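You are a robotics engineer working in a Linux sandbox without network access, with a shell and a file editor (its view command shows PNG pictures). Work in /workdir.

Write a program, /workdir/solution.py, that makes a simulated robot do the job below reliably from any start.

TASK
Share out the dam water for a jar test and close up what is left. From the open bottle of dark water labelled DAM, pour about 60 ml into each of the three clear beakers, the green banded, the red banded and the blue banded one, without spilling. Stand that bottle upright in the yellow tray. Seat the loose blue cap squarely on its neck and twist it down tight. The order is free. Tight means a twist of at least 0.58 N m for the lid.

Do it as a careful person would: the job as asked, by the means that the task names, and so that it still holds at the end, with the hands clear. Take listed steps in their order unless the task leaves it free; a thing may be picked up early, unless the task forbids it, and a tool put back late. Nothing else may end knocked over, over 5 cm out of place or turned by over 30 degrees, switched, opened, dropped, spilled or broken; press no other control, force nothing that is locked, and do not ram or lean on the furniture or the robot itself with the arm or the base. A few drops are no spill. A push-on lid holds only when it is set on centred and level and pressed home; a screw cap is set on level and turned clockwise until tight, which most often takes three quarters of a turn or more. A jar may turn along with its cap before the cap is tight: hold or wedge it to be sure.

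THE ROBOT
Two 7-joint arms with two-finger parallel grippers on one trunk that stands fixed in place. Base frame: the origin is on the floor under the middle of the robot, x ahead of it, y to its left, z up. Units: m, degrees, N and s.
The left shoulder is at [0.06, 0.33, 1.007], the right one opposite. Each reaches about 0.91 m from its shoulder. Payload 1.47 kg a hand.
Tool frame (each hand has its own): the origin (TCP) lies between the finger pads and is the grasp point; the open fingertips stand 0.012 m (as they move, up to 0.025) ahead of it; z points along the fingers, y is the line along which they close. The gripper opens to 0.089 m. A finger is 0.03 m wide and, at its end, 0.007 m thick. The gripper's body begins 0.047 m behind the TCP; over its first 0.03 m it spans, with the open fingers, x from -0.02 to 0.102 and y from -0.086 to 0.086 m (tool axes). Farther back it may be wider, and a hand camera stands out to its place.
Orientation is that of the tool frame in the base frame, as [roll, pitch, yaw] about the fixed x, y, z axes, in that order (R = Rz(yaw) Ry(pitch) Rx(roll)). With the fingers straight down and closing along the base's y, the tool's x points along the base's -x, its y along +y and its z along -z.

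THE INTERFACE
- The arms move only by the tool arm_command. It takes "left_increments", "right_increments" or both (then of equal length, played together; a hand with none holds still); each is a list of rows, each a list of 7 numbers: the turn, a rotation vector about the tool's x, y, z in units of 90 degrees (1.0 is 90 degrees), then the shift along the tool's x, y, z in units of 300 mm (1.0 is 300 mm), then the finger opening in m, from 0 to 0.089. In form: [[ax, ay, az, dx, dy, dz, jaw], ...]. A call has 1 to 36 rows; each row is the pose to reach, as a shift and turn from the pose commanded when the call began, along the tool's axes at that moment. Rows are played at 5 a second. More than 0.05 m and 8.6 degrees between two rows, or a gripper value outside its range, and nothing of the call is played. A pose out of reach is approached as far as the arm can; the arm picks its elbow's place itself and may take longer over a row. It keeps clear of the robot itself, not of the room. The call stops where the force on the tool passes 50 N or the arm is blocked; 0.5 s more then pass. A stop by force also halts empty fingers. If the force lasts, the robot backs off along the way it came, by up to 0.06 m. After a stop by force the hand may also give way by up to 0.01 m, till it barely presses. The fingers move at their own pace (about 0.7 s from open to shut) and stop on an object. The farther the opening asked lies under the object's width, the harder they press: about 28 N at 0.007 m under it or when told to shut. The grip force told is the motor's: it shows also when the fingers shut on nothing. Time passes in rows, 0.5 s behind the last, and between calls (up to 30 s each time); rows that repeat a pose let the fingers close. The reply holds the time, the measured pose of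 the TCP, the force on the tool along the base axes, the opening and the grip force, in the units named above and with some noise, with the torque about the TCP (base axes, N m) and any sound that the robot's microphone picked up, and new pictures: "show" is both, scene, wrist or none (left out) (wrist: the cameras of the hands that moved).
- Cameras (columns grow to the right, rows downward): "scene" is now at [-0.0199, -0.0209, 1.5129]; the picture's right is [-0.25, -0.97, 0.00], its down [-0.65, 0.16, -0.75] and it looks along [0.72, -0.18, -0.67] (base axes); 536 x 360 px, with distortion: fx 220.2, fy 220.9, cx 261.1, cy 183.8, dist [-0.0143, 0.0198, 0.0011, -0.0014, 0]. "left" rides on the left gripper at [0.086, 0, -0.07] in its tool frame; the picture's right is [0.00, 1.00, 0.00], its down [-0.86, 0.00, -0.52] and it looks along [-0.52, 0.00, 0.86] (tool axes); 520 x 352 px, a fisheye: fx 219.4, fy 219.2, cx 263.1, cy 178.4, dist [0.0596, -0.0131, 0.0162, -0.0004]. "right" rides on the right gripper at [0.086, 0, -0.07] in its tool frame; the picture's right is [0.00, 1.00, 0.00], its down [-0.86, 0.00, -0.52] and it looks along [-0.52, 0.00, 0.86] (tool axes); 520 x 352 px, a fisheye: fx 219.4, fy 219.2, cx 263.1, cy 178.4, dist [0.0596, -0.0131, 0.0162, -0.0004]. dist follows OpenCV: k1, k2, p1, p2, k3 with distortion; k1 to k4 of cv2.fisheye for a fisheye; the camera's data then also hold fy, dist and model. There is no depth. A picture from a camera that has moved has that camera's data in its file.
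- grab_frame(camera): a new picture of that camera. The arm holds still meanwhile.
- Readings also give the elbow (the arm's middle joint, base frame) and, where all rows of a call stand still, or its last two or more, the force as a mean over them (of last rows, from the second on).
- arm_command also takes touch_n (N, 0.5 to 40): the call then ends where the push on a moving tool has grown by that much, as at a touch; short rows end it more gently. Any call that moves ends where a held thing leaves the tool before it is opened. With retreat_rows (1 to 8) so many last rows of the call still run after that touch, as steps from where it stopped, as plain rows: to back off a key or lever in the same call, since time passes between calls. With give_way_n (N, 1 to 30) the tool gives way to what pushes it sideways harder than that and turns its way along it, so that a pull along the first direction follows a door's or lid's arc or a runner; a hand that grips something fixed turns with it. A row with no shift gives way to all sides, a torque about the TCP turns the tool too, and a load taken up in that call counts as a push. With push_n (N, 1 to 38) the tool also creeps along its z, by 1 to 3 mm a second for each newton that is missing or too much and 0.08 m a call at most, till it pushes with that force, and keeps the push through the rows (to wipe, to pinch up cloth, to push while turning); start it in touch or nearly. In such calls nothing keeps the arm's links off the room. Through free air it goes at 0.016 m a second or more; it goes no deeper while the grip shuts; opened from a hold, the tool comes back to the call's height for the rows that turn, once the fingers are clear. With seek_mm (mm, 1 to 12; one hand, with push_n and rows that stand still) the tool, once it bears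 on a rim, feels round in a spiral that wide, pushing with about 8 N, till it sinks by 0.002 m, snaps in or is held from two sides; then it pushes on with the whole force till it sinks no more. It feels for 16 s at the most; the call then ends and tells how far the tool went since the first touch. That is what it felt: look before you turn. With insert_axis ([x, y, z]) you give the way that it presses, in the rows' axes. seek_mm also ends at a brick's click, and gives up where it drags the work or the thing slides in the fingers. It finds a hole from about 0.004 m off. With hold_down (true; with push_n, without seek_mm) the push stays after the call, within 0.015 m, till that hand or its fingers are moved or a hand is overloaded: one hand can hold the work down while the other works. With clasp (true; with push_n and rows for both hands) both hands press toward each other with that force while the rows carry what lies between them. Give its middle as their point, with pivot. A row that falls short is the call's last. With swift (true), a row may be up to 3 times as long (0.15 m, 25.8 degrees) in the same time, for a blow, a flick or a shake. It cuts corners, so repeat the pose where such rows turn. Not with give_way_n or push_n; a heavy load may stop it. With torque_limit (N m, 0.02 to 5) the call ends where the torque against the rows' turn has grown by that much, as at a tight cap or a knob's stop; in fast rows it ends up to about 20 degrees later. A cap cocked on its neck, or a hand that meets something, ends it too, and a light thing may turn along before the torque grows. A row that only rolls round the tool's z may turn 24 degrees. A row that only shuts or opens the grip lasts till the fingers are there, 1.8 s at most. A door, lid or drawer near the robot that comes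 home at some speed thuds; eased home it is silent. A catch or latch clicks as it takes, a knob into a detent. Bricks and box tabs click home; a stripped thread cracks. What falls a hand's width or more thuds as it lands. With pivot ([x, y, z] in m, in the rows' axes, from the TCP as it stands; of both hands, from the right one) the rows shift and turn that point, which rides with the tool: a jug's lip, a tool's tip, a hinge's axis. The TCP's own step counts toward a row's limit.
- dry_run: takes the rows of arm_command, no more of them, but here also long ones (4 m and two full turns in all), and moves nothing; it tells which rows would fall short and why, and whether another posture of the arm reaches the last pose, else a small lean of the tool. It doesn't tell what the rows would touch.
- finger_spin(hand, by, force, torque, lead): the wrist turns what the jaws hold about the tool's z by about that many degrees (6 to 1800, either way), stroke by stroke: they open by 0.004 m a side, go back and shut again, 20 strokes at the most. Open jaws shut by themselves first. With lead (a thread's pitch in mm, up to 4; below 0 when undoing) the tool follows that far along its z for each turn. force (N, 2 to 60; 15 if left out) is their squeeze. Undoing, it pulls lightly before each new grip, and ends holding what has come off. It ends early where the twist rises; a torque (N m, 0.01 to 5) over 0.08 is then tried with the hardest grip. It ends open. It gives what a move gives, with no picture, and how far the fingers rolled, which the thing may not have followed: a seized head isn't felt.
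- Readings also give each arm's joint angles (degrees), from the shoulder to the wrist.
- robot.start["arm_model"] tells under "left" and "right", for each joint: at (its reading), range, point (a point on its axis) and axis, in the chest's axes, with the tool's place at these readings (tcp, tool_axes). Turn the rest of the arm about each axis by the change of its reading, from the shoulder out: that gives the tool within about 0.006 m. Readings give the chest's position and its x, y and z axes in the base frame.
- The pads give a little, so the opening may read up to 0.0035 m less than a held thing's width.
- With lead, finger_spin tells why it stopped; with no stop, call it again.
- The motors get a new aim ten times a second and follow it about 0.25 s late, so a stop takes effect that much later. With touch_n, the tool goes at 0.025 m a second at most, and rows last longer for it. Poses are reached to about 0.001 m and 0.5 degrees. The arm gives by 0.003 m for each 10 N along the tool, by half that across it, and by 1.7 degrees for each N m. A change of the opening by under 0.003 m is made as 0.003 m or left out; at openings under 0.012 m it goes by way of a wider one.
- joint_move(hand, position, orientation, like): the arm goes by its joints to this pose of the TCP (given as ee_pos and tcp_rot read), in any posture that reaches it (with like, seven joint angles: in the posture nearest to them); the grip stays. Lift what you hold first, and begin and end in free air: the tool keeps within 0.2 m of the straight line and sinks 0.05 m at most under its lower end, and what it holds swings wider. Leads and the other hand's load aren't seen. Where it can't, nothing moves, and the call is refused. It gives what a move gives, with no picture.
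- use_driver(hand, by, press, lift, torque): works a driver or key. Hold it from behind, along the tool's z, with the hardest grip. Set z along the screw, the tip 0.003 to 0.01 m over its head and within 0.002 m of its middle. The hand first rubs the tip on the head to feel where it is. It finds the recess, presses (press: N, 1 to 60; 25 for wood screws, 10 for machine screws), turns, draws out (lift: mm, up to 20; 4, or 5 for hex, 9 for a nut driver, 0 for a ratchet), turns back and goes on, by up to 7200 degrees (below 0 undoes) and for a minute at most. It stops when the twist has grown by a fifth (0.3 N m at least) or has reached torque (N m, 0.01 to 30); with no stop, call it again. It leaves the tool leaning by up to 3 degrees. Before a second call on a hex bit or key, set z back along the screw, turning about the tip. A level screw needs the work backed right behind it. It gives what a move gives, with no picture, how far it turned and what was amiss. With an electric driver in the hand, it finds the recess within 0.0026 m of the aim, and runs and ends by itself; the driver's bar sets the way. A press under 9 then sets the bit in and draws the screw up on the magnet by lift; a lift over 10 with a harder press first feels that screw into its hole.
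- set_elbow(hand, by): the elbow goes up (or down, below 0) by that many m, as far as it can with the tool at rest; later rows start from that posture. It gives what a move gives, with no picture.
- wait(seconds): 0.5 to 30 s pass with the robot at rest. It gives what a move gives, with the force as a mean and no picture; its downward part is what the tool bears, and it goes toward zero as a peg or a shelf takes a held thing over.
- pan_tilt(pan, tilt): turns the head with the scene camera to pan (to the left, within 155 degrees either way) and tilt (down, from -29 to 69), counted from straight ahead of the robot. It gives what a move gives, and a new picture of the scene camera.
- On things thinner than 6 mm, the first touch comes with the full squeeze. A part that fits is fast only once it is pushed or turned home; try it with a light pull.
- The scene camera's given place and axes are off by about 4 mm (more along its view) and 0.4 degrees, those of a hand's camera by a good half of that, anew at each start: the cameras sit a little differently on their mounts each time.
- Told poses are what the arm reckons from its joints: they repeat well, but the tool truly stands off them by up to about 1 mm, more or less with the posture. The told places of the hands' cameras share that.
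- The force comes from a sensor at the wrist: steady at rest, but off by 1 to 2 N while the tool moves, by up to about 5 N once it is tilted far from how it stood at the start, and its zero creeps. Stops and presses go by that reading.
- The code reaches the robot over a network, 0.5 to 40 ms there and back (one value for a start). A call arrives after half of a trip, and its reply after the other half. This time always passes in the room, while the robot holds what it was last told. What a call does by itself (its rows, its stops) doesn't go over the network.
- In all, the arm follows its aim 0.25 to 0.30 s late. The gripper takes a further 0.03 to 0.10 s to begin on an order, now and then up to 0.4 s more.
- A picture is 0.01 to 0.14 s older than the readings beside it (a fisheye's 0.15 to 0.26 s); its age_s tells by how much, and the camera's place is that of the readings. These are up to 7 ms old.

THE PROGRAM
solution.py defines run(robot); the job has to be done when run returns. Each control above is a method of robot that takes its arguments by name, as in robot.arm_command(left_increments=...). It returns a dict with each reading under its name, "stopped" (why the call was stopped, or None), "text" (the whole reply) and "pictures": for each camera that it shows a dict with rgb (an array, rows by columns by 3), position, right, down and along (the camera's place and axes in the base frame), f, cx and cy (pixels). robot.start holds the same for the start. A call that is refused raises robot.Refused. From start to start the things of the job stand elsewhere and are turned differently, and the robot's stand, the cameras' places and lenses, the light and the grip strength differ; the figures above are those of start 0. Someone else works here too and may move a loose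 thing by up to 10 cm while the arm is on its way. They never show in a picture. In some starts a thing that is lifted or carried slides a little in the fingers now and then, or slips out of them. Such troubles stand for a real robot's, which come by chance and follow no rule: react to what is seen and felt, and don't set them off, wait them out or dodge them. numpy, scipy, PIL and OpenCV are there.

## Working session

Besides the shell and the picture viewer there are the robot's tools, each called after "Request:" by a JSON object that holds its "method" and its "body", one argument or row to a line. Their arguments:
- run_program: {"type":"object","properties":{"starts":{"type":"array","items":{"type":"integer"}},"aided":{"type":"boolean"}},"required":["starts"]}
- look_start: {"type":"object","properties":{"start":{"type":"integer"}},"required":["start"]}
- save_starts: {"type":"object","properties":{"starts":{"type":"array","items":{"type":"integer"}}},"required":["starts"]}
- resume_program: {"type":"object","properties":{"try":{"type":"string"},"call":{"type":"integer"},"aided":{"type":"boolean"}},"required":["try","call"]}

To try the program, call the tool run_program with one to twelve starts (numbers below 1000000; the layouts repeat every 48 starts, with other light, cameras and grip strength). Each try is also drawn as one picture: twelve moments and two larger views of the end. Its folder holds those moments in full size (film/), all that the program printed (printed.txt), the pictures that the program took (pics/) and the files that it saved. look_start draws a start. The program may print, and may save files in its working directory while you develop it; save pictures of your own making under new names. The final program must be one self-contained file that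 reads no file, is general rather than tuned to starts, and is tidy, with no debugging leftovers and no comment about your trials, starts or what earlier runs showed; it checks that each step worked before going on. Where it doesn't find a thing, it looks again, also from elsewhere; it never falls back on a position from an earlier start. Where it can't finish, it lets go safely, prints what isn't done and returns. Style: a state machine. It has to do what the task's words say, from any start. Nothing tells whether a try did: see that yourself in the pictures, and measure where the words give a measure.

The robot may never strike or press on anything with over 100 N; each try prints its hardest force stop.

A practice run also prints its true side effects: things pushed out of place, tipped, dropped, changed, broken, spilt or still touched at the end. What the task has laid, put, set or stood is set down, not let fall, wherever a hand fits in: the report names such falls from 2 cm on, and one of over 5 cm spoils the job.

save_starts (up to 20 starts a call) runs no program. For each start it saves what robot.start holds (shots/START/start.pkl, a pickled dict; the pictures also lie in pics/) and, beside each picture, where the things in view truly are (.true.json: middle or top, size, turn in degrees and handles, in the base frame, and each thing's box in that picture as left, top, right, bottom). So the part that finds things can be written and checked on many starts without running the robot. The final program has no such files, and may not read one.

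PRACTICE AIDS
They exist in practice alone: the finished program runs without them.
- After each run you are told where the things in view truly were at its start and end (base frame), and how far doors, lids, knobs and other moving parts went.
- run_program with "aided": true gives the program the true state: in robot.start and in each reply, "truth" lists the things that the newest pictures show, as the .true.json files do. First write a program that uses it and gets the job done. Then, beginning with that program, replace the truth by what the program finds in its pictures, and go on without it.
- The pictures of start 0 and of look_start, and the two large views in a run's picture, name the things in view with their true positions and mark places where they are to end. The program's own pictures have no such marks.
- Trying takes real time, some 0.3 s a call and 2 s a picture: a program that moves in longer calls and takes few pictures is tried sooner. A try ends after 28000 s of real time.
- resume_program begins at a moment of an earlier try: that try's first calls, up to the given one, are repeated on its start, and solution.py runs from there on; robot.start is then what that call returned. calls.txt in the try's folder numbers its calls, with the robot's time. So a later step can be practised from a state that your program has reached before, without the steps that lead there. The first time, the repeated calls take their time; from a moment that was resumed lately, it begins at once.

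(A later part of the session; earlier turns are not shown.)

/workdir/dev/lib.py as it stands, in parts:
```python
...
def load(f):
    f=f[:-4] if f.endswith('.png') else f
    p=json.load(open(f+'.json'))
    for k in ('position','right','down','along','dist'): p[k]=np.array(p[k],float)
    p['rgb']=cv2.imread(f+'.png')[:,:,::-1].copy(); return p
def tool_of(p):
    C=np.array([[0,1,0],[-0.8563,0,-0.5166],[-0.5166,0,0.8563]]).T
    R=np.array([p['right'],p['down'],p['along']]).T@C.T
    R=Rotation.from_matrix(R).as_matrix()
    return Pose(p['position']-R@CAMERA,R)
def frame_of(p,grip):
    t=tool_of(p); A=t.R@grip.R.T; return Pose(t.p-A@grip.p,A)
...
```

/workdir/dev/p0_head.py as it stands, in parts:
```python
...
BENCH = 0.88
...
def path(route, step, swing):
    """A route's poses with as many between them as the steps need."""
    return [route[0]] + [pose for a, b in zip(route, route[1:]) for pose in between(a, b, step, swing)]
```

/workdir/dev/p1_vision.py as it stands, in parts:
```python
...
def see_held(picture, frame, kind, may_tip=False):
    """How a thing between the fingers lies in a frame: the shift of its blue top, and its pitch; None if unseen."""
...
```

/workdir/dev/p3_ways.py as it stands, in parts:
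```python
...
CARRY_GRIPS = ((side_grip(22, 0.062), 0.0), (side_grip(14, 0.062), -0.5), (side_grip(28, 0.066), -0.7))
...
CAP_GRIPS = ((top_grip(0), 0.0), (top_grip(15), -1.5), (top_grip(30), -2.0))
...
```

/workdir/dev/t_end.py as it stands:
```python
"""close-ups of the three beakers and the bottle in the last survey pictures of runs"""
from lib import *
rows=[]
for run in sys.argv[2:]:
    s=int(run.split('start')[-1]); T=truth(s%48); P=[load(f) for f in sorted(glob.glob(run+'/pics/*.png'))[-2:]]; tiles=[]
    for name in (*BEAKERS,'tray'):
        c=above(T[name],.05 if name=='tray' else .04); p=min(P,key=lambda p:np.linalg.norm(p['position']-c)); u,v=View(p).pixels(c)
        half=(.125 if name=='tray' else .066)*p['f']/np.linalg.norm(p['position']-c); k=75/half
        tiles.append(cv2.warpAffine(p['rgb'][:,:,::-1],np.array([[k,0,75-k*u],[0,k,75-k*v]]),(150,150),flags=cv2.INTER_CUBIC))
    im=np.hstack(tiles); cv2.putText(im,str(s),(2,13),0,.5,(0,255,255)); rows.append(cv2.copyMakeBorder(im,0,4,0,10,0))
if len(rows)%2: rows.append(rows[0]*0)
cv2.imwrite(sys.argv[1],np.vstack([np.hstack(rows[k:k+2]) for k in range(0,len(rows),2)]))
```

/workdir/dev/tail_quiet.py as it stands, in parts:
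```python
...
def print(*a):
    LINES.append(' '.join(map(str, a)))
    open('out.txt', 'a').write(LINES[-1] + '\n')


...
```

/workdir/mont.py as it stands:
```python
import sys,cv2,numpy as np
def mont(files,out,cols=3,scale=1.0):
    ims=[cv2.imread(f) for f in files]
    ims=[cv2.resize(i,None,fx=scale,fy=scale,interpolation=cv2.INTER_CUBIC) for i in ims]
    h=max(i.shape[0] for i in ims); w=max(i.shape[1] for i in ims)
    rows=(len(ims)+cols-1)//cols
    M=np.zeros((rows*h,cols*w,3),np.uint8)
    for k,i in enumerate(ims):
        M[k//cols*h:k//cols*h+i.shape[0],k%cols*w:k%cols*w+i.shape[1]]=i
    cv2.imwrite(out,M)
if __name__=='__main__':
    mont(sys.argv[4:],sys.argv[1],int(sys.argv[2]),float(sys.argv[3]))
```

Request:
{"method": "run_program", "body": {
  "starts": [3059,3024,3025,3026,3027,3028,3029,3030,3031,3032,3033,3034],
  "aided": false
}}

```text
start 3059: the program ran to its end; ended at 368 s after 217 calls; force stops 0; side effects: none; picture: runs/028_start3059/film.png
truly, at the start (base frame, m): sample bottle middle [0.746, -0.176, 0.946], turned -106.0 degrees; green banded beaker middle [0.753, -0.411, 0.925], turned 31.0 degrees; red banded beaker middle [0.625, -0.412, 0.925], turned 30.0 degrees; blue banded beaker middle [0.599, -0.259, 0.925], turned -105.0 degrees; yellow fittings tray top [0.664, 0.258, 0.883], turned 169.0 degrees; lid middle [0.63, -0.104, 0.888], turned 0.0 degrees; fittings tray middle [0.664, 0.258, 0.9], turned 169.0 degrees
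truly, at the end (base frame, m): sample bottle middle [0.664, 0.267, 0.95], turned -50.0 degrees; green banded beaker middle [0.753, -0.411, 0.925], turned 31.0 degrees; red banded beaker middle [0.625, -0.412, 0.925], turned 29.0 degrees; blue banded beaker middle [0.599, -0.259, 0.925], turned -105.0 degrees; yellow fittings tray top [0.664, 0.258, 0.883], turned 169.0 degrees; lid middle [0.664, 0.267, 1.013], turned 157.0 degrees; fittings tray middle [0.664, 0.258, 0.9], turned 169.0 degrees
truly, parts that move: ball valve handle turns from 0 (shut) to 90 (open) degrees: -0 at the start, -0 to -0 on the way, -0 at the end; turbidity meter read button slides from 0 (shut) to 3 (open) mm: -0 at the start, -0 to -0 on the way, -0 at the end; turbidity meter zero button slides from 0 (shut) to 3 (open) mm: -0 at the start, -0 to -0 on the way, -0 at the end; turbidity meter power button slides from 0 (shut) to 3 (open) mm: -0 at the start, -0 to -0 on the way, -0 at the end; elbows drawer slides from 0 (shut) to 368 (open) mm: 0 at the start, 0 to 0 on the way, 0 at the end; pump rollers turns from 0 (shut) to 360 (open) degrees: -0 at the start, -0 to -0 on the way, -0 at the end; dosing pump dose dial turns from 0 (shut) to 120 (open) degrees: -0 at the start, -0 to -0 on the way, -0 at the end; acidity meter read button slides from 0 (shut) to 3 (open) mm: -0 at the start, -0 to -0 on the way, -0 at the end
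survey
take_bottle
  the bottle has slid by 38 mm
pour
  the bottle has slid too far and has to be gripped anew
recover
survey
take_bottle
pour
  the red beaker has 11 ml
  the red beaker has 56 ml
  the red beaker has 58 ml
pour
  the green beaker has 45 ml
  the green beaker has 59 ml
pour
  the bottle has slid by 2 mm
pour
  the blue beaker has 38 ml
  the blue beaker has 61 ml
pour
set_down
take_cap
steady_bottle
seat_cap
  the cap has slid by 2 mm
tighten
  the cap bears a twist of 0.70 N m
leave_bottle
take_bottle
stand_in_tray
survey
Done.

start 3024: the program ran to its end; ended at 450 s after 284 calls; force stops 0; side effects: none; picture: runs/028_start3024/film.png
truly, at the start (base frame, m): sample bottle middle [0.628, -0.172, 0.946], turned 33.0 degrees; green banded beaker middle [0.624, -0.388, 0.925], turned -125.0 degrees; red banded beaker middle [0.732, -0.562, 0.925], turned -106.0 degrees; blue banded beaker middle [0.73, -0.247, 0.925], turned 15.0 degrees; yellow fittings tray top [0.69, 0.178, 0.883], turned -101.0 degrees; lid middle [0.63, -0.088, 0.888], turned 0.0 degrees
truly, at the end (base frame, m): sample bottle middle [0.699, 0.184, 0.95], turned 96.0 degrees; green banded beaker middle [0.624, -0.388, 0.925], turned -125.0 degrees; red banded beaker middle [0.732, -0.562, 0.925], turned -106.0 degrees; blue banded beaker middle [0.73, -0.247, 0.925], turned 15.0 degrees; yellow fittings tray top [0.69, 0.178, 0.883], turned -101.0 degrees; lid middle [0.699, 0.184, 1.013], turned -154.0 degrees; fittings tray middle [0.69, 0.178, 0.9], turned -101.0 degrees
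truly, parts that move: ball valve handle turns from 0 (shut) to 90 (open) degrees: -0 at the start, -0 to -0 on the way, -0 at the end; elbows drawer slides from 0 (shut) to 368 (open) mm: 0 at the start, 0 to 0 on the way, 0 at the end; pump rollers turns from 0 (shut) to 360 (open) degrees: -0 at the start, -0 to -0 on the way, -0 at the end; turbidity meter read button slides from 0 (shut) to 3 (open) mm: -0 at the start, -0 to -0 on the way, -0 at the end; turbidity meter zero button slides from 0 (shut) to 3 (open) mm: -0 at the start, -0 to -0 on the way, -0 at the end; dosing pump dose dial turns from 0 (shut) to 120 (open) degrees: -0 at the start, -0 to -0 on the way, -0 at the end; right glassware cupboard door turns from 0 (shut) to 100 (open) degrees: 0 at the start, 0 to 0 on the way, 0 at the end; turbidity meter power button slides from 0 (shut) to 3 (open) mm: -0 at the start, -0 to -0 on the way, -0 at the end
survey
take_bottle
pour
  the bottle has slid by 5 mm
pour
  the bottle has slid by 6 mm
pour
  the red beaker has 6 ml
  the bottle has slid by 11 mm
pour
  the bottle has slid too far and has to be gripped anew
recover
  the bottle has slid by 4 mm
recover
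survey
take_bottle
pour
  the red beaker has 21 ml
  the red beaker has 65 ml
pour
  the bottle has slid by 4 mm
pour
  the bottle has slid by 6 mm
pour
  the green beaker has 50 ml
  the green beaker has 56 ml
  the green beaker has 60 ml
pour
  the bottle has slid by 4 mm
pour
  the blue beaker has 43 ml
  the blue beaker has 58 ml
pour
set_down
take_cap
  the cap has left the right hand
recover
survey
take_cap
steady_bottle
seat_cap
tighten
  the cap bears a twist of 0.64 N m
leave_bottle
take_bottle
stand_in_tray
survey
Done.

start 3025: the program ran to its end; ended at 422 s after 239 calls; force stops 0; side effects: none; picture: runs/028_start3025/film.png
truly, at the start (base frame, m): sample bottle middle [0.663, -0.169, 0.946], turned 88.0 degrees; green banded beaker middle [0.756, -0.246, 0.925], turned 14.0 degrees; red banded beaker middle [0.775, -0.414, 0.925], turned 158.0 degrees; blue banded beaker middle [0.659, -0.46, 0.925], turned -142.0 degrees; yellow fittings tray top [0.695, 0.281, 0.883], turned -98.0 degrees; lid middle [0.63, -0.059, 0.888], turned 0.0 degrees
truly, at the end (base frame, m): sample bottle middle [0.698, 0.28, 0.95], turned -167.0 degrees; green banded beaker middle [0.756, -0.246, 0.925], turned 14.0 degrees; red banded beaker middle [0.775, -0.414, 0.925], turned 158.0 degrees; blue banded beaker middle [0.659, -0.46, 0.925], turned -142.0 degrees; yellow fittings tray top [0.695, 0.281, 0.883], turned -97.0 degrees; lid middle [0.698, 0.28, 1.013], turned 44.0 degrees; fittings tray middle [0.695, 0.281, 0.9], turned -97.0 degrees
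truly, parts that move: ball valve handle turns from 0 (shut) to 90 (open) degrees: -0 at the start, -0 to -0 on the way, -0 at the end; turbidity meter read button slides from 0 (shut) to 3 (open) mm: -0 at the start, -0 to -0 on the way, -0 at the end; pump rollers turns from 0 (shut) to 360 (open) degrees: -0 at the start, -0 to -0 on the way, -0 at the end; dosing pump dose dial turns from 0 (shut) to 120 (open) degrees: -0 at the start, -0 to -0 on the way, -0 at the end; elbows drawer slides from 0 (shut) to 368 (open) mm: 0 at the start, 0 to 0 on the way, 0 at the end; turbidity meter power button slides from 0 (shut) to 3 (open) mm: -0 at the start, -0 to -0 on the way, -0 at the end; acidity meter read button slides from 0 (shut) to 3 (open) mm: -0 at the start, -0 to -0 on the way, -0 at the end; acidity meter power button slides from 0 (shut) to 3 (open) mm: -0 at the start, -0 to -0 on the way, -0 at the end
survey
take_bottle
pour
  the red beaker has 14 ml
  the red beaker has 57 ml
pour
  the bottle has slid by 5 mm
pour
  the bottle has slid by 4 mm
pour
  the bottle has slid by 4 mm
pour
  the green beaker has 38 ml
  the green beaker has 56 ml
pour
  the bottle has slid by 9 mm
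pour
  the bottle has slid too far and has to be gripped anew
recover
survey
take_bottle
pour
  the blue beaker has 40 ml
  the blue beaker has 60 ml
pour
set_down
  the bottle has slid by 4 mm
set_down
take_cap
steady_bottle
seat_cap
  the cap has slid by 13 mm
  the cap has slid by 14 mm
tighten
  the cap bears a twist of 0.65 N m
leave_bottle
take_bottle
stand_in_tray
survey
Done.

start 3026: the program ran to its end; ended at 385 s after 220 calls; force stops 0; side effects: none; picture: runs/028_start3026/film.png
truly, at the start (base frame, m): sample bottle middle [0.76, 0.255, 0.946], turned 2.0 degrees; green banded beaker middle [0.757, -0.057, 0.925], turned -81.0 degrees; red banded beaker middle [0.592, -0.216, 0.925], turned -60.0 degrees; blue banded beaker middle [0.711, -0.185, 0.925], turned -166.0 degrees; yellow fittings tray top [0.727, 0.557, 0.883], turned 83.0 degrees
truly, at the end (base frame, m): sample bottle middle [0.725, 0.558, 0.95], turned 67.0 degrees; green banded beaker middle [0.757, -0.057, 0.925], turned -81.0 degrees; red banded beaker middle [0.592, -0.216, 0.925], turned -60.0 degrees; blue banded beaker middle [0.711, -0.185, 0.925], turned -166.0 degrees; yellow fittings tray top [0.727, 0.557, 0.883], turned 83.0 degrees; lid middle [0.725, 0.558, 1.013], turned 88.0 degrees
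truly, parts that move: acidity meter read button slides from 0 (shut) to 3 (open) mm: -0 at the start, -0 to -0 on the way, -0 at the end; turbidity meter power button slides from 0 (shut) to 3 (open) mm: -0 at the start, -0 to -0 on the way, -0 at the end; acidity meter power button slides from 0 (shut) to 3 (open) mm: -0 at the start, -0 to -0 on the way, -0 at the end; electrode arm slides from 0 (shut) to 90 (open) mm: 0.1 at the start, 0.1 to 0.1 on the way, 0.1 at the end; ball valve handle turns from 0 (shut) to 90 (open) degrees: -0 at the start, -0 to -0 on the way, -0 at the end; turbidity meter read button slides from 0 (shut) to 3 (open) mm: -0 at the start, -0 to -0 on the way, -0 at the end; pump rollers turns from 0 (shut) to 360 (open) degrees: -0 at the start, -0 to -0 on the way, -0 at the end; turbidity meter lid turns from 0 (shut) to 100 (open) degrees: -0 at the start, -0 to -0 on the way, -0 at the end
survey
take_bottle
pour
  the blue beaker has 11 ml
  the blue beaker has 58 ml
pour
  the bottle has slid by 7 mm
pour
  the red beaker has 47 ml
  the red beaker has 65 ml
pour
  the bottle has slid by 8 mm
pour
  the bottle has slid too far and has to be gripped anew
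recover
survey
take_bottle
  the bottle has slid by 3 mm
pour
  the green beaker has 34 ml
  the green beaker has 59 ml
pour
set_down
  the bottle has slid by 2 mm
set_down
take_cap
steady_bottle
seat_cap
  the cap has slid by 5 mm
  the cap has slid by 3 mm
tighten
  the cap bears a twist of 0.73 N m
leave_bottle
take_bottle
stand_in_tray
survey
Done.

start 3027: the program ran to its end; ended at 322 s after 185 calls; force stops 0; side effects: none; picture: runs/028_start3027/film.png
truly, at the start (base frame, m): sample bottle middle [0.837, 0.069, 0.946], turned 40.0 degrees; green banded beaker middle [0.8, -0.107, 0.925], turned 156.0 degrees; red banded beaker middle [0.689, -0.47, 0.925], turned -174.0 degrees; blue banded beaker middle [0.801, -0.303, 0.925], turned -84.0 degrees; yellow fittings tray top [0.74, 0.401, 0.883], turned -109.0 degrees
truly, at the end (base frame, m): sample bottle middle [0.746, 0.407, 0.95], turned 53.0 degrees; green banded beaker middle [0.8, -0.107, 0.925], turned 156.0 degrees; red banded beaker middle [0.689, -0.47, 0.925], turned -174.0 degrees; blue banded beaker middle [0.801, -0.303, 0.925], turned -85.0 degrees; yellow fittings tray top [0.74, 0.401, 0.883], turned -109.0 degrees; lid middle [0.746, 0.407, 1.013], turned -14.0 degrees; fittings tray middle [0.74, 0.401, 0.9], turned -109.0 degrees
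truly, parts that move: turbidity meter power button slides from 0 (shut) to 3 (open) mm: -0 at the start, -0 to -0 on the way, -0 at the end; turbidity meter zero button slides from 0 (shut) to 3 (open) mm: -0 at the start, -0 to -0 on the way, -0 at the end; turbidity meter read button slides from 0 (shut) to 3 (open) mm: -0 at the start, -0 to -0 on the way, -0 at the end; ball valve handle turns from 0 (shut) to 90 (open) degrees: -0 at the start, -0 to -0 on the way, -0 at the end; elbows drawer slides from 0 (shut) to 368 (open) mm: 0 at the start, 0 to 0 on the way, 0 at the end; pump rollers turns from 0 (shut) to 360 (open) degrees: -0 at the start, -0 to -0 on the way, -0 at the end; dosing pump dose dial turns from 0 (shut) to 120 (open) degrees: -0 at the start, -0 to -0 on the way, -0 at the end; vials drawer slides from 0 (shut) to 368 (open) mm: 0 at the start, 0 to 0 on the way, 0 at the end
survey
take_bottle
  the bottle has slid by 2 mm
pour
  the red beaker has 12 ml
  the red beaker has 56 ml
pour
  the blue beaker has 41 ml
  the blue beaker has 58 ml
pour
  the bottle has slid by 2 mm
pour
  the green beaker has 44 ml
  the green beaker has 61 ml
pour
set_down
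take_cap
steady_bottle
seat_cap
tighten
  the cap bears a twist of 0.65 N m
leave_bottle
take_bottle
stand_in_tray
survey
Done.

start 3028: the program ran to its end; ended at 328 s after 194 calls; force stops 0; side effects: none; picture: runs/028_start3028/film.png
truly, at the start (base frame, m): sample bottle middle [0.758, -0.115, 0.946], turned -175.0 degrees; green banded beaker middle [0.751, -0.215, 0.925], turned 65.0 degrees; red banded beaker middle [0.774, -0.378, 0.925], turned -43.0 degrees; blue banded beaker middle [0.648, -0.404, 0.925], turned 174.0 degrees; yellow fittings tray top [0.695, 0.318, 0.883], turned -55.0 degrees; lid middle [0.63, 0.019, 0.888], turned 0.0 degrees
truly, at the end (base frame, m): sample bottle middle [0.696, 0.311, 0.95], turned -135.0 degrees; green banded beaker middle [0.751, -0.215, 0.925], turned 65.0 degrees; red banded beaker middle [0.774, -0.378, 0.925], turned -43.0 degrees; blue banded beaker middle [0.648, -0.404, 0.925], turned 174.0 degrees; yellow fittings tray top [0.695, 0.318, 0.883], turned -55.0 degrees; lid middle [0.696, 0.311, 1.013], turned -140.0 degrees; fittings tray middle [0.695, 0.318, 0.9], turned -55.0 degrees
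truly, parts that move: ball valve handle turns from 0 (shut) to 90 (open) degrees: -0 at the start, -0 to -0 on the way, -0 at the end; turbidity meter zero button slides from 0 (shut) to 3 (open) mm: -0 at the start, -0 to -0 on the way, -0 at the end; turbidity meter read button slides from 0 (shut) to 3 (open) mm: -0 at the start, -0 to -0 on the way, -0 at the end; turbidity meter power button slides from 0 (shut) to 3 (open) mm: -0 at the start, -0 to -0 on the way, -0 at the end; pump rollers turns from 0 (shut) to 360 (open) degrees: -0 at the start, -0 to -0 on the way, -0 at the end; dosing pump dose dial turns from 0 (shut) to 120 (open) degrees: -0 at the start, -0 to -0 on the way, -0 at the end; dosing pump start button slides from 0 (shut) to 3 (open) mm: -0 at the start, -0 to -0 on the way, -0 at the end; elbows drawer slides from 0 (shut) to 368 (open) mm: 0 at the start, 0 to 0 on the way, 0 at the end
survey
take_bottle
pour
  the red beaker has 11 ml
  the red beaker has 66 ml
pour
  the blue beaker has 42 ml
  the blue beaker has 61 ml
pour
  the bottle has slid by 5 mm
pour
  the bottle has slid by 5 mm
pour
  the green beaker has 40 ml
  the green beaker has 56 ml
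pour
set_down
take_cap
steady_bottle
seat_cap
seat_cap
tighten
  the cap bears a twist of 0.66 N m
leave_bottle
take_bottle
stand_in_tray
  the bottle has slid by 4 mm
stand_in_tray
survey
Done.

start 3029: the program ran to its end; ended at 345 s after 202 calls; force stops 0; side effects: none; picture: runs/028_start3029/film.png
truly, at the start (base frame, m): sample bottle middle [0.698, 0.397, 0.946], turned 48.0 degrees; green banded beaker middle [0.693, -0.032, 0.925], turned -85.0 degrees; red banded beaker middle [0.725, -0.182, 0.925], turned -165.0 degrees; blue banded beaker middle [0.612, 0.123, 0.925], turned 17.0 degrees; yellow fittings tray top [0.675, 0.624, 0.883], turned -97.0 degrees
truly, at the end (base frame, m): sample bottle middle [0.669, 0.638, 0.95], turned 102.0 degrees; green banded beaker middle [0.693, -0.032, 0.925], turned -85.0 degrees; red banded beaker middle [0.725, -0.182, 0.925], turned -165.0 degrees; blue banded beaker middle [0.612, 0.123, 0.925], turned 17.0 degrees; yellow fittings tray top [0.675, 0.624, 0.883], turned -97.0 degrees; lid middle [0.669, 0.638, 1.013], turned 142.0 degrees
truly, parts that move: vials drawer slides from 0 (shut) to 368 (open) mm: 0 at the start, 0 to 0 on the way, 0 at the end; acidity meter read button slides from 0 (shut) to 3 (open) mm: -0 at the start, -0 to -0 on the way, -0 at the end; acidity meter power button slides from 0 (shut) to 3 (open) mm: -0 at the start, -0 to -0 on the way, -0 at the end; ball valve handle turns from 0 (shut) to 90 (open) degrees: -0 at the start, -0 to -0 on the way, -0 at the end; pump rollers turns from 0 (shut) to 360 (open) degrees: -0 at the start, -0 to -0 on the way, -0 at the end; dosing pump dose dial turns from 0 (shut) to 120 (open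) degrees: -0 at the start, -0 to -0 on the way, -0 at the end; turbidity meter read button slides from 0 (shut) to 3 (open) mm: -0 at the start, -0 to -0 on the way, -0 at the end; turbidity meter zero button slides from 0 (shut) to 3 (open) mm: -0 at the start, -0 to -0 on the way, -0 at the end
survey
take_bottle
pour
  the bottle has slid by 2 mm
pour
  the blue beaker has 15 ml
  the blue beaker has 59 ml
pour
  the bottle has slid by 6 mm
pour
  the bottle has slid by 5 mm
pour
  the red beaker has 42 ml
  the red beaker has 63 ml
pour
  the green beaker has 40 ml
  the green beaker has 59 ml
pour
set_down
take_cap
steady_bottle
seat_cap
  the cap has slid by 7 mm
tighten
  the cap bears a twist of 0.65 N m
leave_bottle
take_bottle
stand_in_tray
  the bottle has slid by 4 mm
stand_in_tray
survey
Done.

start 3030: the program ran to its end; ended at 380 s after 213 calls; force stops 0; side effects: none; picture: runs/028_start3030/film.png
truly, at the start (base frame, m): sample bottle middle [0.827, 0.062, 0.946], turned -41.0 degrees; green banded beaker middle [0.837, -0.169, 0.925], turned -129.0 degrees; red banded beaker middle [0.763, -0.293, 0.925], turned -154.0 degrees; blue banded beaker middle [0.72, 0.005, 0.925], turned -180.0 degrees; yellow fittings tray top [0.709, 0.27, 0.883], turned 0.0 degrees
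truly, at the end (base frame, m): sample bottle middle [0.713, 0.271, 0.95], turned 1.0 degrees; green banded beaker middle [0.837, -0.169, 0.925], turned -129.0 degrees; red banded beaker middle [0.763, -0.293, 0.925], turned -154.0 degrees; blue banded beaker middle [0.72, 0.005, 0.925], turned -179.0 degrees; yellow fittings tray top [0.709, 0.27, 0.883], turned 0.0 degrees; lid middle [0.713, 0.271, 1.013], turned -26.0 degrees; fittings tray middle [0.709, 0.27, 0.9], turned 0.0 degrees
truly, parts that move: electrode arm slides from 0 (shut) to 90 (open) mm: 0.1 at the start, 0.1 to 0.1 on the way, 0.1 at the end; acidity meter read button slides from 0 (shut) to 3 (open) mm: -0 at the start, -0 to -0 on the way, -0 at the end; turbidity meter power button slides from 0 (shut) to 3 (open) mm: -0 at the start, -0 to -0 on the way, -0 at the end; turbidity meter zero button slides from 0 (shut) to 3 (open) mm: -0 at the start, -0 to -0 on the way, -0 at the end; ball valve handle turns from 0 (shut) to 90 (open) degrees: -0 at the start, -0 to -0 on the way, -0 at the end; turbidity meter read button slides from 0 (shut) to 3 (open) mm: -0 at the start, -0 to -0 on the way, -0 at the end; pump rollers turns from 0 (shut) to 360 (open) degrees: -0 at the start, -0 to -0 on the way, -0 at the end; dosing pump dose dial turns from 0 (shut) to 120 (open) degrees: -0 at the start, -0 to -0 on the way, -0 at the end
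survey
take_bottle
pour
  the blue beaker has 15 ml
  the blue beaker has 55 ml
  the blue beaker has 63 ml
pour
set_down
take_bottle
pour
  the green beaker has 41 ml
  the green beaker has 62 ml
pour
  the red beaker has 40 ml
  the red beaker has 53 ml
  the red beaker has 61 ml
pour
set_down
take_cap
steady_bottle
seat_cap
  the cap has slid by 15 mm
  the cap has slid by 16 mm
tighten
  the cap bears a twist of 0.85 N m
leave_bottle
take_bottle
stand_in_tray
survey
Done.

start 3031: the program ran to its end; ended at 338 s after 199 calls; force stops 0; side effects: none; picture: runs/028_start3031/film.png
truly, at the start (base frame, m): sample bottle middle [0.761, -0.002, 0.946], turned -160.0 degrees; green banded beaker middle [0.843, -0.126, 0.925], turned 109.0 degrees; red banded beaker middle [0.759, -0.346, 0.925], turned -114.0 degrees; blue banded beaker middle [0.71, -0.204, 0.925], turned -39.0 degrees; yellow fittings tray top [0.739, 0.249, 0.883], turned -2.0 degrees
truly, at the end (base frame, m): sample bottle middle [0.744, 0.245, 0.95], turned -26.0 degrees; green banded beaker middle [0.843, -0.126, 0.925], turned 109.0 degrees; red banded beaker middle [0.759, -0.346, 0.925], turned -114.0 degrees; blue banded beaker middle [0.71, -0.204, 0.925], turned -39.0 degrees; yellow fittings tray top [0.739, 0.249, 0.883], turned -2.0 degrees; lid middle [0.744, 0.245, 1.013], turned -56.0 degrees; fittings tray middle [0.739, 0.249, 0.9], turned -2.0 degrees
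truly, parts that move: ball valve handle turns from 0 (shut) to 90 (open) degrees: -0 at the start, -0 to -0 on the way, -0 at the end; turbidity meter zero button slides from 0 (shut) to 3 (open) mm: -0 at the start, -0 to -0 on the way, -0 at the end; turbidity meter read button slides from 0 (shut) to 3 (open) mm: -0 at the start, -0 to -0 on the way, -0 at the end; elbows drawer slides from 0 (shut) to 368 (open) mm: 0 at the start, 0 to 0 on the way, 0 at the end; pump rollers turns from 0 (shut) to 360 (open) degrees: -0 at the start, -0 to -0 on the way, -0 at the end; dosing pump dose dial turns from 0 (shut) to 120 (open) degrees: -0 at the start, -0 to -0 on the way, -0 at the end; turbidity meter power button slides from 0 (shut) to 3 (open) mm: -0 at the start, -0 to -0 on the way, -0 at the end; acidity meter read button slides from 0 (shut) to 3 (open) mm: -0 at the start, -0 to -0 on the way, -0 at the end
survey
take_bottle
pour
  the red beaker has 11 ml
  the bottle has slid by 5 mm
pour
  the green beaker has 10 ml
  the green beaker has 56 ml
  the green beaker has 58 ml
pour
  the bottle has slid by 4 mm
pour
  the red beaker has 60 ml
pour
  the blue beaker has 44 ml
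  the blue beaker has 59 ml
pour
set_down
take_cap
steady_bottle
seat_cap
  the cap has slid by 3 mm
tighten
  the cap bears a twist of 0.78 N m
leave_bottle
take_bottle
stand_in_tray
  the bottle has slid by 2 mm
stand_in_tray
survey
Done.

start 3032: the program ran to its end; ended at 317 s after 182 calls; force stops 0; side effects: none; picture: runs/028_start3032/film.png
truly, at the start (base frame, m): sample bottle middle [0.747, 0.117, 0.946], turned 14.0 degrees; green banded beaker middle [0.75, -0.101, 0.925], turned -119.0 degrees; red banded beaker middle [0.624, -0.328, 0.925], turned 146.0 degrees; blue banded beaker middle [0.629, -0.057, 0.925], turned 21.0 degrees; yellow fittings tray top [0.693, 0.38, 0.883], turned 81.0 degrees
truly, at the end (base frame, m): sample bottle middle [0.698, 0.377, 0.95], turned 64.0 degrees; green banded beaker middle [0.75, -0.101, 0.925], turned -119.0 degrees; red banded beaker middle [0.624, -0.328, 0.925], turned 147.0 degrees; blue banded beaker middle [0.629, -0.057, 0.925], turned 21.0 degrees; yellow fittings tray top [0.693, 0.38, 0.883], turned 81.0 degrees; lid middle [0.698, 0.377, 1.013], turned -71.0 degrees; fittings tray middle [0.693, 0.38, 0.9], turned 81.0 degrees
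truly, parts that move: turbidity meter read button slides from 0 (shut) to 3 (open) mm: -0 at the start, -0 to -0 on the way, -0 at the end; turbidity meter power button slides from 0 (shut) to 3 (open) mm: -0 at the start, -0 to -0 on the way, -0 at the end; turbidity meter zero button slides from 0 (shut) to 3 (open) mm: -0 at the start, -0 to -0 on the way, -0 at the end; ball valve handle turns from 0 (shut) to 90 (open) degrees: -0 at the start, -0 to -0 on the way, -0 at the end; elbows drawer slides from 0 (shut) to 368 (open) mm: 0 at the start, 0 to 0 on the way, 0 at the end; pump rollers turns from 0 (shut) to 360 (open) degrees: -0 at the start, -0 to -0 on the way, -0 at the end; dosing pump dose dial turns from 0 (shut) to 120 (open) degrees: -0 at the start, -0 to -0 on the way, -0 at the end; acidity meter read button slides from 0 (shut) to 3 (open) mm: -0 at the start, -0 to -0 on the way, -0 at the end
survey
take_bottle
pour
  the red beaker has 11 ml
  the red beaker has 56 ml
  the red beaker has 61 ml
pour
  the green beaker has 41 ml
  the green beaker has 62 ml
pour
  the blue beaker has 41 ml
  the blue beaker has 60 ml
pour
set_down
take_cap
steady_bottle
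seat_cap
tighten
  the cap bears a twist of 0.68 N m
leave_bottle
take_bottle
stand_in_tray
survey
Done.

start 3033: the program ran to its end; ended at 308 s after 176 calls; force stops 0; side effects: none; picture: runs/028_start3033/film.png
truly, at the start (base frame, m): sample bottle middle [0.793, -0.161, 0.946], turned 112.0 degrees; green banded beaker middle [0.669, -0.322, 0.925], turned -176.0 degrees; red banded beaker middle [0.717, -0.511, 0.925], turned 93.0 degrees; blue banded beaker middle [0.816, -0.363, 0.925], turned -60.0 degrees; yellow fittings tray top [0.743, 0.123, 0.883], turned 137.0 degrees
truly, at the end (base frame, m): sample bottle middle [0.745, 0.115, 0.95], turned 160.0 degrees; green banded beaker middle [0.669, -0.322, 0.925], turned -176.0 degrees; red banded beaker middle [0.717, -0.511, 0.925], turned 93.0 degrees; blue banded beaker middle [0.816, -0.363, 0.925], turned -60.0 degrees; yellow fittings tray top [0.743, 0.123, 0.883], turned 137.0 degrees; lid middle [0.745, 0.115, 1.013], turned -146.0 degrees; fittings tray middle [0.743, 0.123, 0.9], turned 137.0 degrees
truly, parts that move: ball valve handle turns from 0 (shut) to 90 (open) degrees: -0 at the start, -0 to -0 on the way, -0 at the end; turbidity meter zero button slides from 0 (shut) to 3 (open) mm: -0 at the start, -0 to -0 on the way, -0 at the end; turbidity meter read button slides from 0 (shut) to 3 (open) mm: -0 at the start, -0 to -0 on the way, -0 at the end; elbows drawer slides from 0 (shut) to 368 (open) mm: 0 at the start, 0 to 0 on the way, 0 at the end; pump rollers turns from 0 (shut) to 360 (open) degrees: -0 at the start, -0 to -0 on the way, -0 at the end; dosing pump dose dial turns from 0 (shut) to 120 (open) degrees: -0 at the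 start, -0 to -0 on the way, -0 at the end; turbidity meter power button slides from 0 (shut) to 3 (open) mm: -0 at the start, -0 to -0 on the way, -0 at the end
survey
take_bottle
pour
  the red beaker has 10 ml
  the red beaker has 61 ml
pour
  the blue beaker has 40 ml
  the blue beaker has 56 ml
  the bottle has slid by 5 mm
pour
  the green beaker has 42 ml
  the green beaker has 61 ml
pour
set_down
take_cap
steady_bottle
seat_cap
tighten
  the cap bears a twist of 0.71 N m
leave_bottle
take_bottle
stand_in_tray
survey
Done.

start 3034: the program ran to its end; ended at 314 s after 183 calls; force stops 0; side effects: none; picture: runs/028_start3034/film.png
truly, at the start (base frame, m): sample bottle middle [0.801, -0.105, 0.946], turned -104.0 degrees; green banded beaker middle [0.842, -0.35, 0.925], turned -108.0 degrees; red banded beaker middle [0.796, -0.465, 0.925], turned -158.0 degrees; blue banded beaker middle [0.662, -0.304, 0.925], turned -150.0 degrees; yellow fittings tray top [0.74, 0.288, 0.883], turned 137.0 degrees
truly, at the end (base frame, m): sample bottle middle [0.743, 0.296, 0.95], turned -63.0 degrees; green banded beaker middle [0.842, -0.35, 0.925], turned -108.0 degrees; red banded beaker middle [0.796, -0.465, 0.925], turned -158.0 degrees; blue banded beaker middle [0.662, -0.304, 0.925], turned -150.0 degrees; yellow fittings tray top [0.74, 0.288, 0.883], turned 137.0 degrees; lid middle [0.743, 0.296, 1.013], turned 175.0 degrees; fittings tray middle [0.74, 0.288, 0.9], turned 137.0 degrees
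truly, parts that move: ball valve handle turns from 0 (shut) to 90 (open) degrees: -0 at the start, -0 to -0 on the way, -0 at the end; turbidity meter read button slides from 0 (shut) to 3 (open) mm: -0 at the start, -0 to -0 on the way, -0 at the end; turbidity meter zero button slides from 0 (shut) to 3 (open) mm: -0 at the start, -0 to -0 on the way, -0 at the end; elbows drawer slides from 0 (shut) to 368 (open) mm: 0 at the start, 0 to 0 on the way, 0 at the end; pump rollers turns from 0 (shut) to 360 (open) degrees: -0 at the start, -0 to -0 on the way, -0 at the end; dosing pump dose dial turns from 0 (shut) to 120 (open) degrees: -0 at the start, -0 to -0 on the way, -0 at the end; acidity meter read button slides from 0 (shut) to 3 (open) mm: -0 at the start, -0 to -0 on the way, -0 at the end; acidity meter power button slides from 0 (shut) to 3 (open) mm: -0 at the start, -0 to -0 on the way, -0 at the end
survey
take_bottle
pour
  the red beaker has 15 ml
  the red beaker has 55 ml
  the red beaker has 57 ml
pour
  the green beaker has 44 ml
  the green beaker has 58 ml
pour
  the blue beaker has 47 ml
  the blue beaker has 61 ml
pour
set_down
take_cap
steady_bottle
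seat_cap
tighten
  the cap bears a twist of 0.86 N m
leave_bottle
take_bottle
stand_in_tray
survey
Done.
```

```bash
cd /workdir/dev; python3 t_end.py /tmp/end.png ../runs/028_start*; cat > t_ev.py <<'EOF'
"""pictures of a run with the call number, the previous call, and the held thing's lie"""
from lib import *
run=sys.argv[1]; C=[l.split() for l in open(run+'/calls.txt')]; G=[k for k,c in enumerate(C) if c[3]=='grab_frame']
F=[f for f in sorted(glob.glob(run+'/pics/*.png')) if '/000_' not in f]
for f,k in zip(F,G):
    p=load(f); t=tool_of(p); dip=-math.degrees(math.asin(np.clip(t.R[2,2],-1,1)))
    print(os.path.basename(f)[:-4],C[k][0],C[k][1],'h %.3f dip %.0f'%(t.p[2]-BENCH,dip),end=' | ')
EOF
for s in 3059 3025 3030; do echo; echo $s; python3 t_ev.py ../runs/028_start$s; done
```

```text
3059
004_right 3 7.7 h 0.300 dip 35 | 005_left 4 7.8 h 0.300 dip 35 | 009_right 7 14.8 h 0.210 dip 22 | 012_right 10 16.1 h 0.211 dip 22 | 014_right 12 18.1 h 0.092 dip 22 | 017_right 14 20.4 h 0.062 dip 22 | 019_right 16 22.3 h 0.062 dip 22 | 021_right 18 24.5 h 0.168 dip 22 | 026_right 22 28.9 h 0.205 dip 21 | 032_right 27 40.9 h 0.210 dip 21 | 038_right 31 50.6 h 0.300 dip 35 | 039_left 32 50.6 h 0.299 dip 35 | 043_right 35 57.6 h 0.210 dip 22 | 046_right 38 58.9 h 0.209 dip 22 | 048_right 40 60.9 h 0.092 dip 22 | 051_right 42 63.2 h 0.063 dip 22 | 053_right 44 65.2 h 0.063 dip 22 | 055_right 46 67.4 h 0.168 dip 22 | 062_right 51 74.6 h 0.187 dip 34 | 065_right 54 77.0 h 0.166 dip 36 | 073_right 60 89.8 h 0.158 dip 37 | 080_right 66 100.3 h 0.146 dip 36 | 088_right 72 109.3 h 0.145 dip 36 | 095_right 78 118.0 h 0.170 dip 34 | 098_right 81 121.5 h 0.125 dip 36 | 105_right 87 131.8 h 0.127 dip 35 | 113_right 93 141.0 h 0.128 dip 34 | 119_right 98 149.8 h 0.169 dip 34 | 123_right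 102 155.2 h 0.170 dip 34 | 127_right 105 159.2 h 0.128 dip 35 | 134_right 111 169.4 h 0.129 dip 33 | 141_right 117 179.2 h 0.129 dip 34 | 146_right 122 187.2 h 0.166 dip 22 | 149_right 124 190.5 h 0.168 dip 22 | 155_right 129 202.9 h 0.210 dip 22 | 157_right 131 209.4 h 0.210 dip 90 | 162_right 135 213.3 h 0.101 dip 90 | 164_right 137 217.2 h 0.101 dip 90 | 168_right 141 222.3 h 0.026 dip 90 | 173_left 145 232.8 h 0.210 dip 5 | 176_left 148 234.1 h 0.209 dip 5 | 179_left 150 236.2 h 0.077 dip 5 | 181_left 152 238.5 h 0.048 dip 5 | 186_right 157 244.1 h 0.200 dip 90 | 188_right 159 248.0 h 0.201 dip 90 | 194_right 164 256.3 h 0.147 dip 90 | 199_right 169 262.3 h 0.224 dip 90 | 202_right 171 266.2 h 0.224 dip 90 | 226_left 192 335.2 h 0.210 dip 22 | 229_left 195 336.6 h 0.209 dip 22 | 231_left 197 338.6 h 0.092 dip 22 | 233_left 199 340.9 h 0.062 dip 22 | 235_left 201 342.8 h 0.062 dip 22 | 237_left 203 345.0 h 0.166 dip 22 | 240_left 206 347.0 h 0.166 dip 22 | 243_left 208 350.3 h 0.167 dip 22 | 248_left 213 362.3 h 0.210 dip 22 | 251_right 216 367.8 h 0.300 dip 35 | 252_left 217 367.8 h 0.299 dip 35 | 
3025
004_right 3 7.7 h 0.300 dip 35 | 005_left 4 7.7 h 0.299 dip 35 | 009_right 7 14.7 h 0.211 dip 22 | 012_right 10 16.1 h 0.209 dip 22 | 014_right 12 18.2 h 0.092 dip 22 | 017_right 14 20.5 h 0.062 dip 22 | 019_right 16 22.4 h 0.062 dip 22 | 021_right 18 24.6 h 0.167 dip 22 | 027_right 23 29.9 h 0.191 dip 34 | 031_right 26 32.4 h 0.166 dip 36 | 039_right 32 45.2 h 0.159 dip 37 | 046_right 38 55.9 h 0.146 dip 36 | 054_right 44 64.5 h 0.170 dip 34 | 057_right 47 68.2 h 0.125 dip 36 | 065_right 53 76.9 h 0.193 dip 37 | 068_right 56 80.7 h 0.148 dip 37 | 076_right 62 89.7 h 0.174 dip 38 | 082_right 67 96.7 h 0.197 dip 40 | 085_right 70 100.1 h 0.166 dip 38 | 093_right 76 110.4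 h 0.151 dip 36 | 100_right 82 119.7 h 0.150 dip 35 | 106_right 87 128.9 h 0.177 dip 40 | 112_right 92 134.7 h 0.183 dip 31 | 118_right 97 146.8 h 0.210 dip 31 | 123_right 101 156.3 h 0.300 dip 35 | 124_left 102 156.4 h 0.299 dip 35 | 128_right 105 162.7 h 0.210 dip 22 | 131_right 108 164.1 h 0.210 dip 22 | 133_right 110 166.1 h 0.092 dip 22 | 136_right 112 168.4 h 0.062 dip 22 | 138_right 114 170.3 h 0.062 dip 22 | 140_right 116 172.6 h 0.167 dip 22 | 143_right 119 175.9 h 0.169 dip 34 | 147_right 122 179.9 h 0.128 dip 35 | 154_right 128 190.2 h 0.129 dip 34 | 161_right 134 199.8 h 0.129 dip 34 | 166_right 139 208.7 h 0.167 dip 22 | 170_right 142 212.6 h 0.170 dip 26 | 176_right 147 224.7 h 0.210 dip 27 | 178_right 149 231.5 h 0.210 dip 90 | 182_right 153 235.6 h 0.101 dip 90 | 185_right 155 239.5 h 0.101 dip 90 | 189_right 159 244.7 h 0.027 dip 90 | 195_left 164 258.7 h 0.210 dip 5 | 198_left 167 260.0 h 0.210 dip 5 | 200_left 169 262.0 h 0.078 dip 5 | 202_left 171 264.3 h 0.047 dip 5 | 207_right 175 270.3 h 0.201 dip 90 | 209_right 177 274.2 h 0.201 dip 90 | 215_right 182 282.4 h 0.150 dip 90 | 218_right 184 299.2 h 0.150 dip 89 | 223_right 189 305.5 h 0.223 dip 90 | 225_right 191 309.4 h 0.224 dip 90 | 250_right 213 383.8 h 0.210 dip 22 | 254_right 217 386.6 h 0.210 dip 22 | 256_right 219 388.7 h 0.092 dip 22 | 258_right 221 391.0 h 0.062 dip 22 | 260_right 223 392.9 h 0.062 dip 22 | 262_right 225 395.2 h 0.167 dip 22 | 266_right 228 400.8 h 0.166 dip 22 | 268_right 230 404.1 h 0.167 dip 22 | 273_right 235 416.8 h 0.211 dip 22 | 277_right 238 422.1 h 0.300 dip 35 | 278_left 239 422.2 h 0.300 dip 35 | 
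3030
004_right 3 7.7 h 0.300 dip 35 | 005_left 4 7.7 h 0.299 dip 35 | 009_left 7 15.1 h 0.210 dip 22 | 012_left 10 16.4 h 0.209 dip 22 | 014_left 12 18.5 h 0.092 dip 22 | 017_left 14 20.6 h 0.061 dip 22 | 019_left 16 22.5 h 0.062 dip 22 | 021_left 18 24.7 h 0.167 dip 22 | 025_left 21 28.5 h 0.169 dip 34 | 028_left 24 30.9 h 0.144 dip 36 | 036_left 30 43.8 h 0.138 dip 37 | 043_left 36 54.2 h 0.125 dip 36 | 051_left 42 63.2 h 0.126 dip 36 | 057_left 47 69.6 h 0.165 dip 22 | 059_left 49 72.8 h 0.166 dip 22 | 066_left 54 85.4 h 0.210 dip 22 | 070_right 57 94.1 h 0.210 dip 22 | 074_right 60 95.5 h 0.210 dip 22 | 076_right 62 97.5 h 0.092 dip 22 | 079_right 64 99.9 h 0.062 dip 22 | 081_right 66 101.8 h 0.062 dip 22 | 083_right 68 104.1 h 0.167 dip 22 | 088_right 72 109.0 h 0.169 dip 34 | 091_right 75 112.4 h 0.125 dip 36 | 099_right 81 122.7 h 0.128 dip 35 | 106_right 87 131.9 h 0.128 dip 34 | 112_right 92 139.9 h 0.171 dip 34 | 115_right 95 144.0 h 0.129 dip 35 | 122_right 101 154.2 h 0.129 dip 33 | 129_right 107 163.8 h 0.130 dip 33 | 136_right 113 173.2 h 0.130 dip 33 | 142_right 118 181.9 h 0.167 dip 22 | 148_right 123 194.5 h 0.210 dip 22 | 150_right 125 198.3 h 0.210 dip 78 | 155_right 129 202.4 h 0.094 dip 78 | 157_right 131 206.3 h 0.098 dip 78 | 161_right 135 211.3 h 0.026 dip 90 | 166_left 139 224.6 h 0.210 dip 5 | 169_left 142 226.3 h 0.209 dip 5 | 171_left 144 228.4 h 0.077 dip 5 | 173_left 146 230.7 h 0.048 dip 5 | 178_right 150 236.2 h 0.202 dip 90 | 180_right 152 240.1 h 0.201 dip 90 | 186_right 157 248.3 h 0.150 dip 90 | 189_right 159 265.1 h 0.150 dip 90 | 194_right 164 273.4 h 0.224 dip 90 | 196_right 166 277.3 h 0.224 dip 90 | 222_left 188 346.3 h 0.210 dip 28 | 225_left 191 348.2 h 0.209 dip 22 | 227_left 193 349.8 h 0.152 dip 22 | 229_left 195 352.3 h 0.062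 dip 22 | 231_left 197 354.6 h 0.062 dip 22 | 233_left 199 356.8 h 0.167 dip 22 | 236_left 202 360.2 h 0.166 dip 22 | 239_left 204 363.5 h 0.167 dip 22 | 244_left 209 375.7 h 0.209 dip 22 | 247_right 212 380.4 h 0.300 dip 35 | 248_left 213 380.5 h 0.300 dip 35 | 
```

View /tmp/end.png

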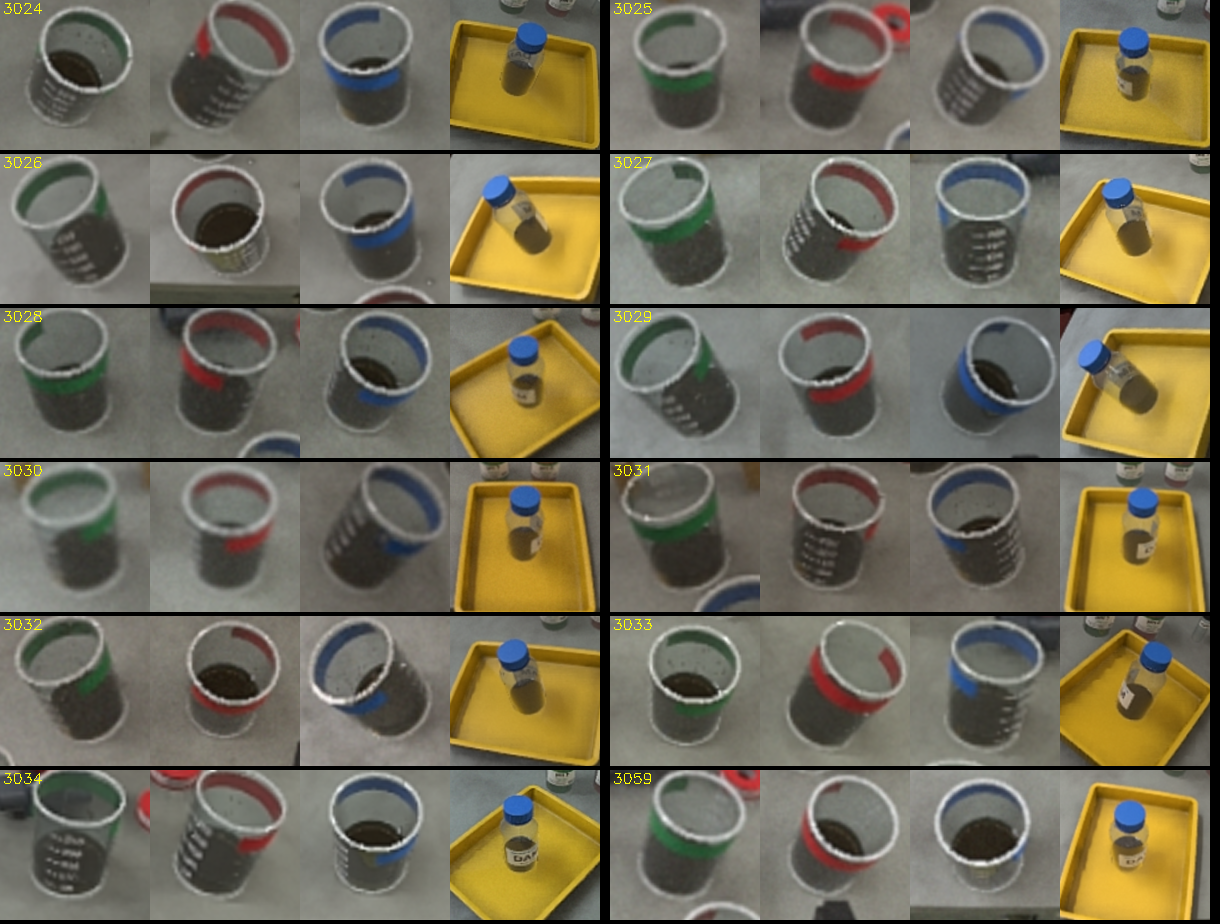

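```bash
cd /workdir; A=runs/028_start3059/pics; B=runs/028_start3025/pics; C=runs/028_start3030/pics; python3 mont.py /tmp/m.png 4 0.75 $A/019_right.png $A/021_right.png $A/026_right.png $A/032_right.png $B/189_right.png $B/209_right.png $B/215_right.png $B/218_right.png $C/161_right.png $C/180_right.png $C/186_right.png $C/189_right.png; cd dev; cat > t_x.py <<'EOF'
from lib import *
for r,ns,g,k in (('3059',('019_right','021_right','026_right'),CARRY_GRIPS,'bottle'),('3025',('189_right','207_right','209_right','215_right','218_right'),CAP_GRIPS,'cap'),('3030',('161_right','178_right','180_right','186_right','189_right'),CAP_GRIPS,'cap')):
    for n in ns:
        p=load('../runs/028_start%s/pics/%s'%(r,n)); t=tool_of(p); lie=see_held(p,frame_of(p,g[0][0]),k,k=='bottle')
        print(r,n,t.p,lie)
EOF
python3 t_x.py
```

```text
3059 019_right [ 0.7446 -0.1754  0.9424] Lie(shift=array([-0.0015, -0.0012,  0.0017]), pitch=np.float64(0.45371136615558316))
3059 021_right [ 0.744  -0.1753  1.0476] Lie(shift=array([-0.0024, -0.0013, -0.0368]), pitch=np.float64(1.4112406880286328))
3059 026_right [ 0.6972 -0.0139  1.0853] Lie(shift=array([-0.0024, -0.0012, -0.0369]), pitch=np.float64(1.1643568099255754))
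3025 189_right [ 0.6303 -0.0588  0.9066] Lie(shift=array([-0.004 ,  0.0005, -0.0026]), pitch=np.float64(0.0002670462611042165))
3025 207_right [ 0.5701 -0.3711  1.0807] Lie(shift=array([-0.004 ,  0.0008, -0.0023]), pitch=np.float64(0.001953787621924109))
3025 209_right [ 0.58   -0.3397  1.0806] Lie(shift=array([-0.0052,  0.0005, -0.0033]), pitch=np.float64(0.000667235689445236))
3025 215_right [ 0.594  -0.3614  1.0296] Lie(shift=array([0.0062, 0.0016, 0.0049]), pitch=np.float64(0.0009881830762439045))
3025 218_right [ 0.5896 -0.3636  1.0297] Lie(shift=array([0.0064, 0.0018, 0.0051]), pitch=np.float64(0.0007349701013011599))
3030 161_right [0.6288 0.069  0.9064] Lie(shift=array([-0.0054, -0.0001, -0.0022]), pitch=np.float64(0.0002622668467405399))
3030 178_right [ 0.6264 -0.1784  1.0817] Lie(shift=array([-0.0051, -0.0002, -0.0019]), pitch=np.float64(0.001107753581313796))
3030 180_right [ 0.6186 -0.1408  1.0805] Lie(shift=array([-0.0071, -0.0006, -0.0037]), pitch=np.float64(0.0002840897153973541))
3030 186_right [ 0.6385 -0.1557  1.03  ] Lie(shift=array([-0.006 , -0.0001, -0.0026]), pitch=np.float64(-0.0002854830416976695))
3030 189_right [ 0.6391 -0.1555  1.0299] Lie(shift=array([-0.0062, -0.0002, -0.0028]), pitch=np.float64(0.00022364809244707447))
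```

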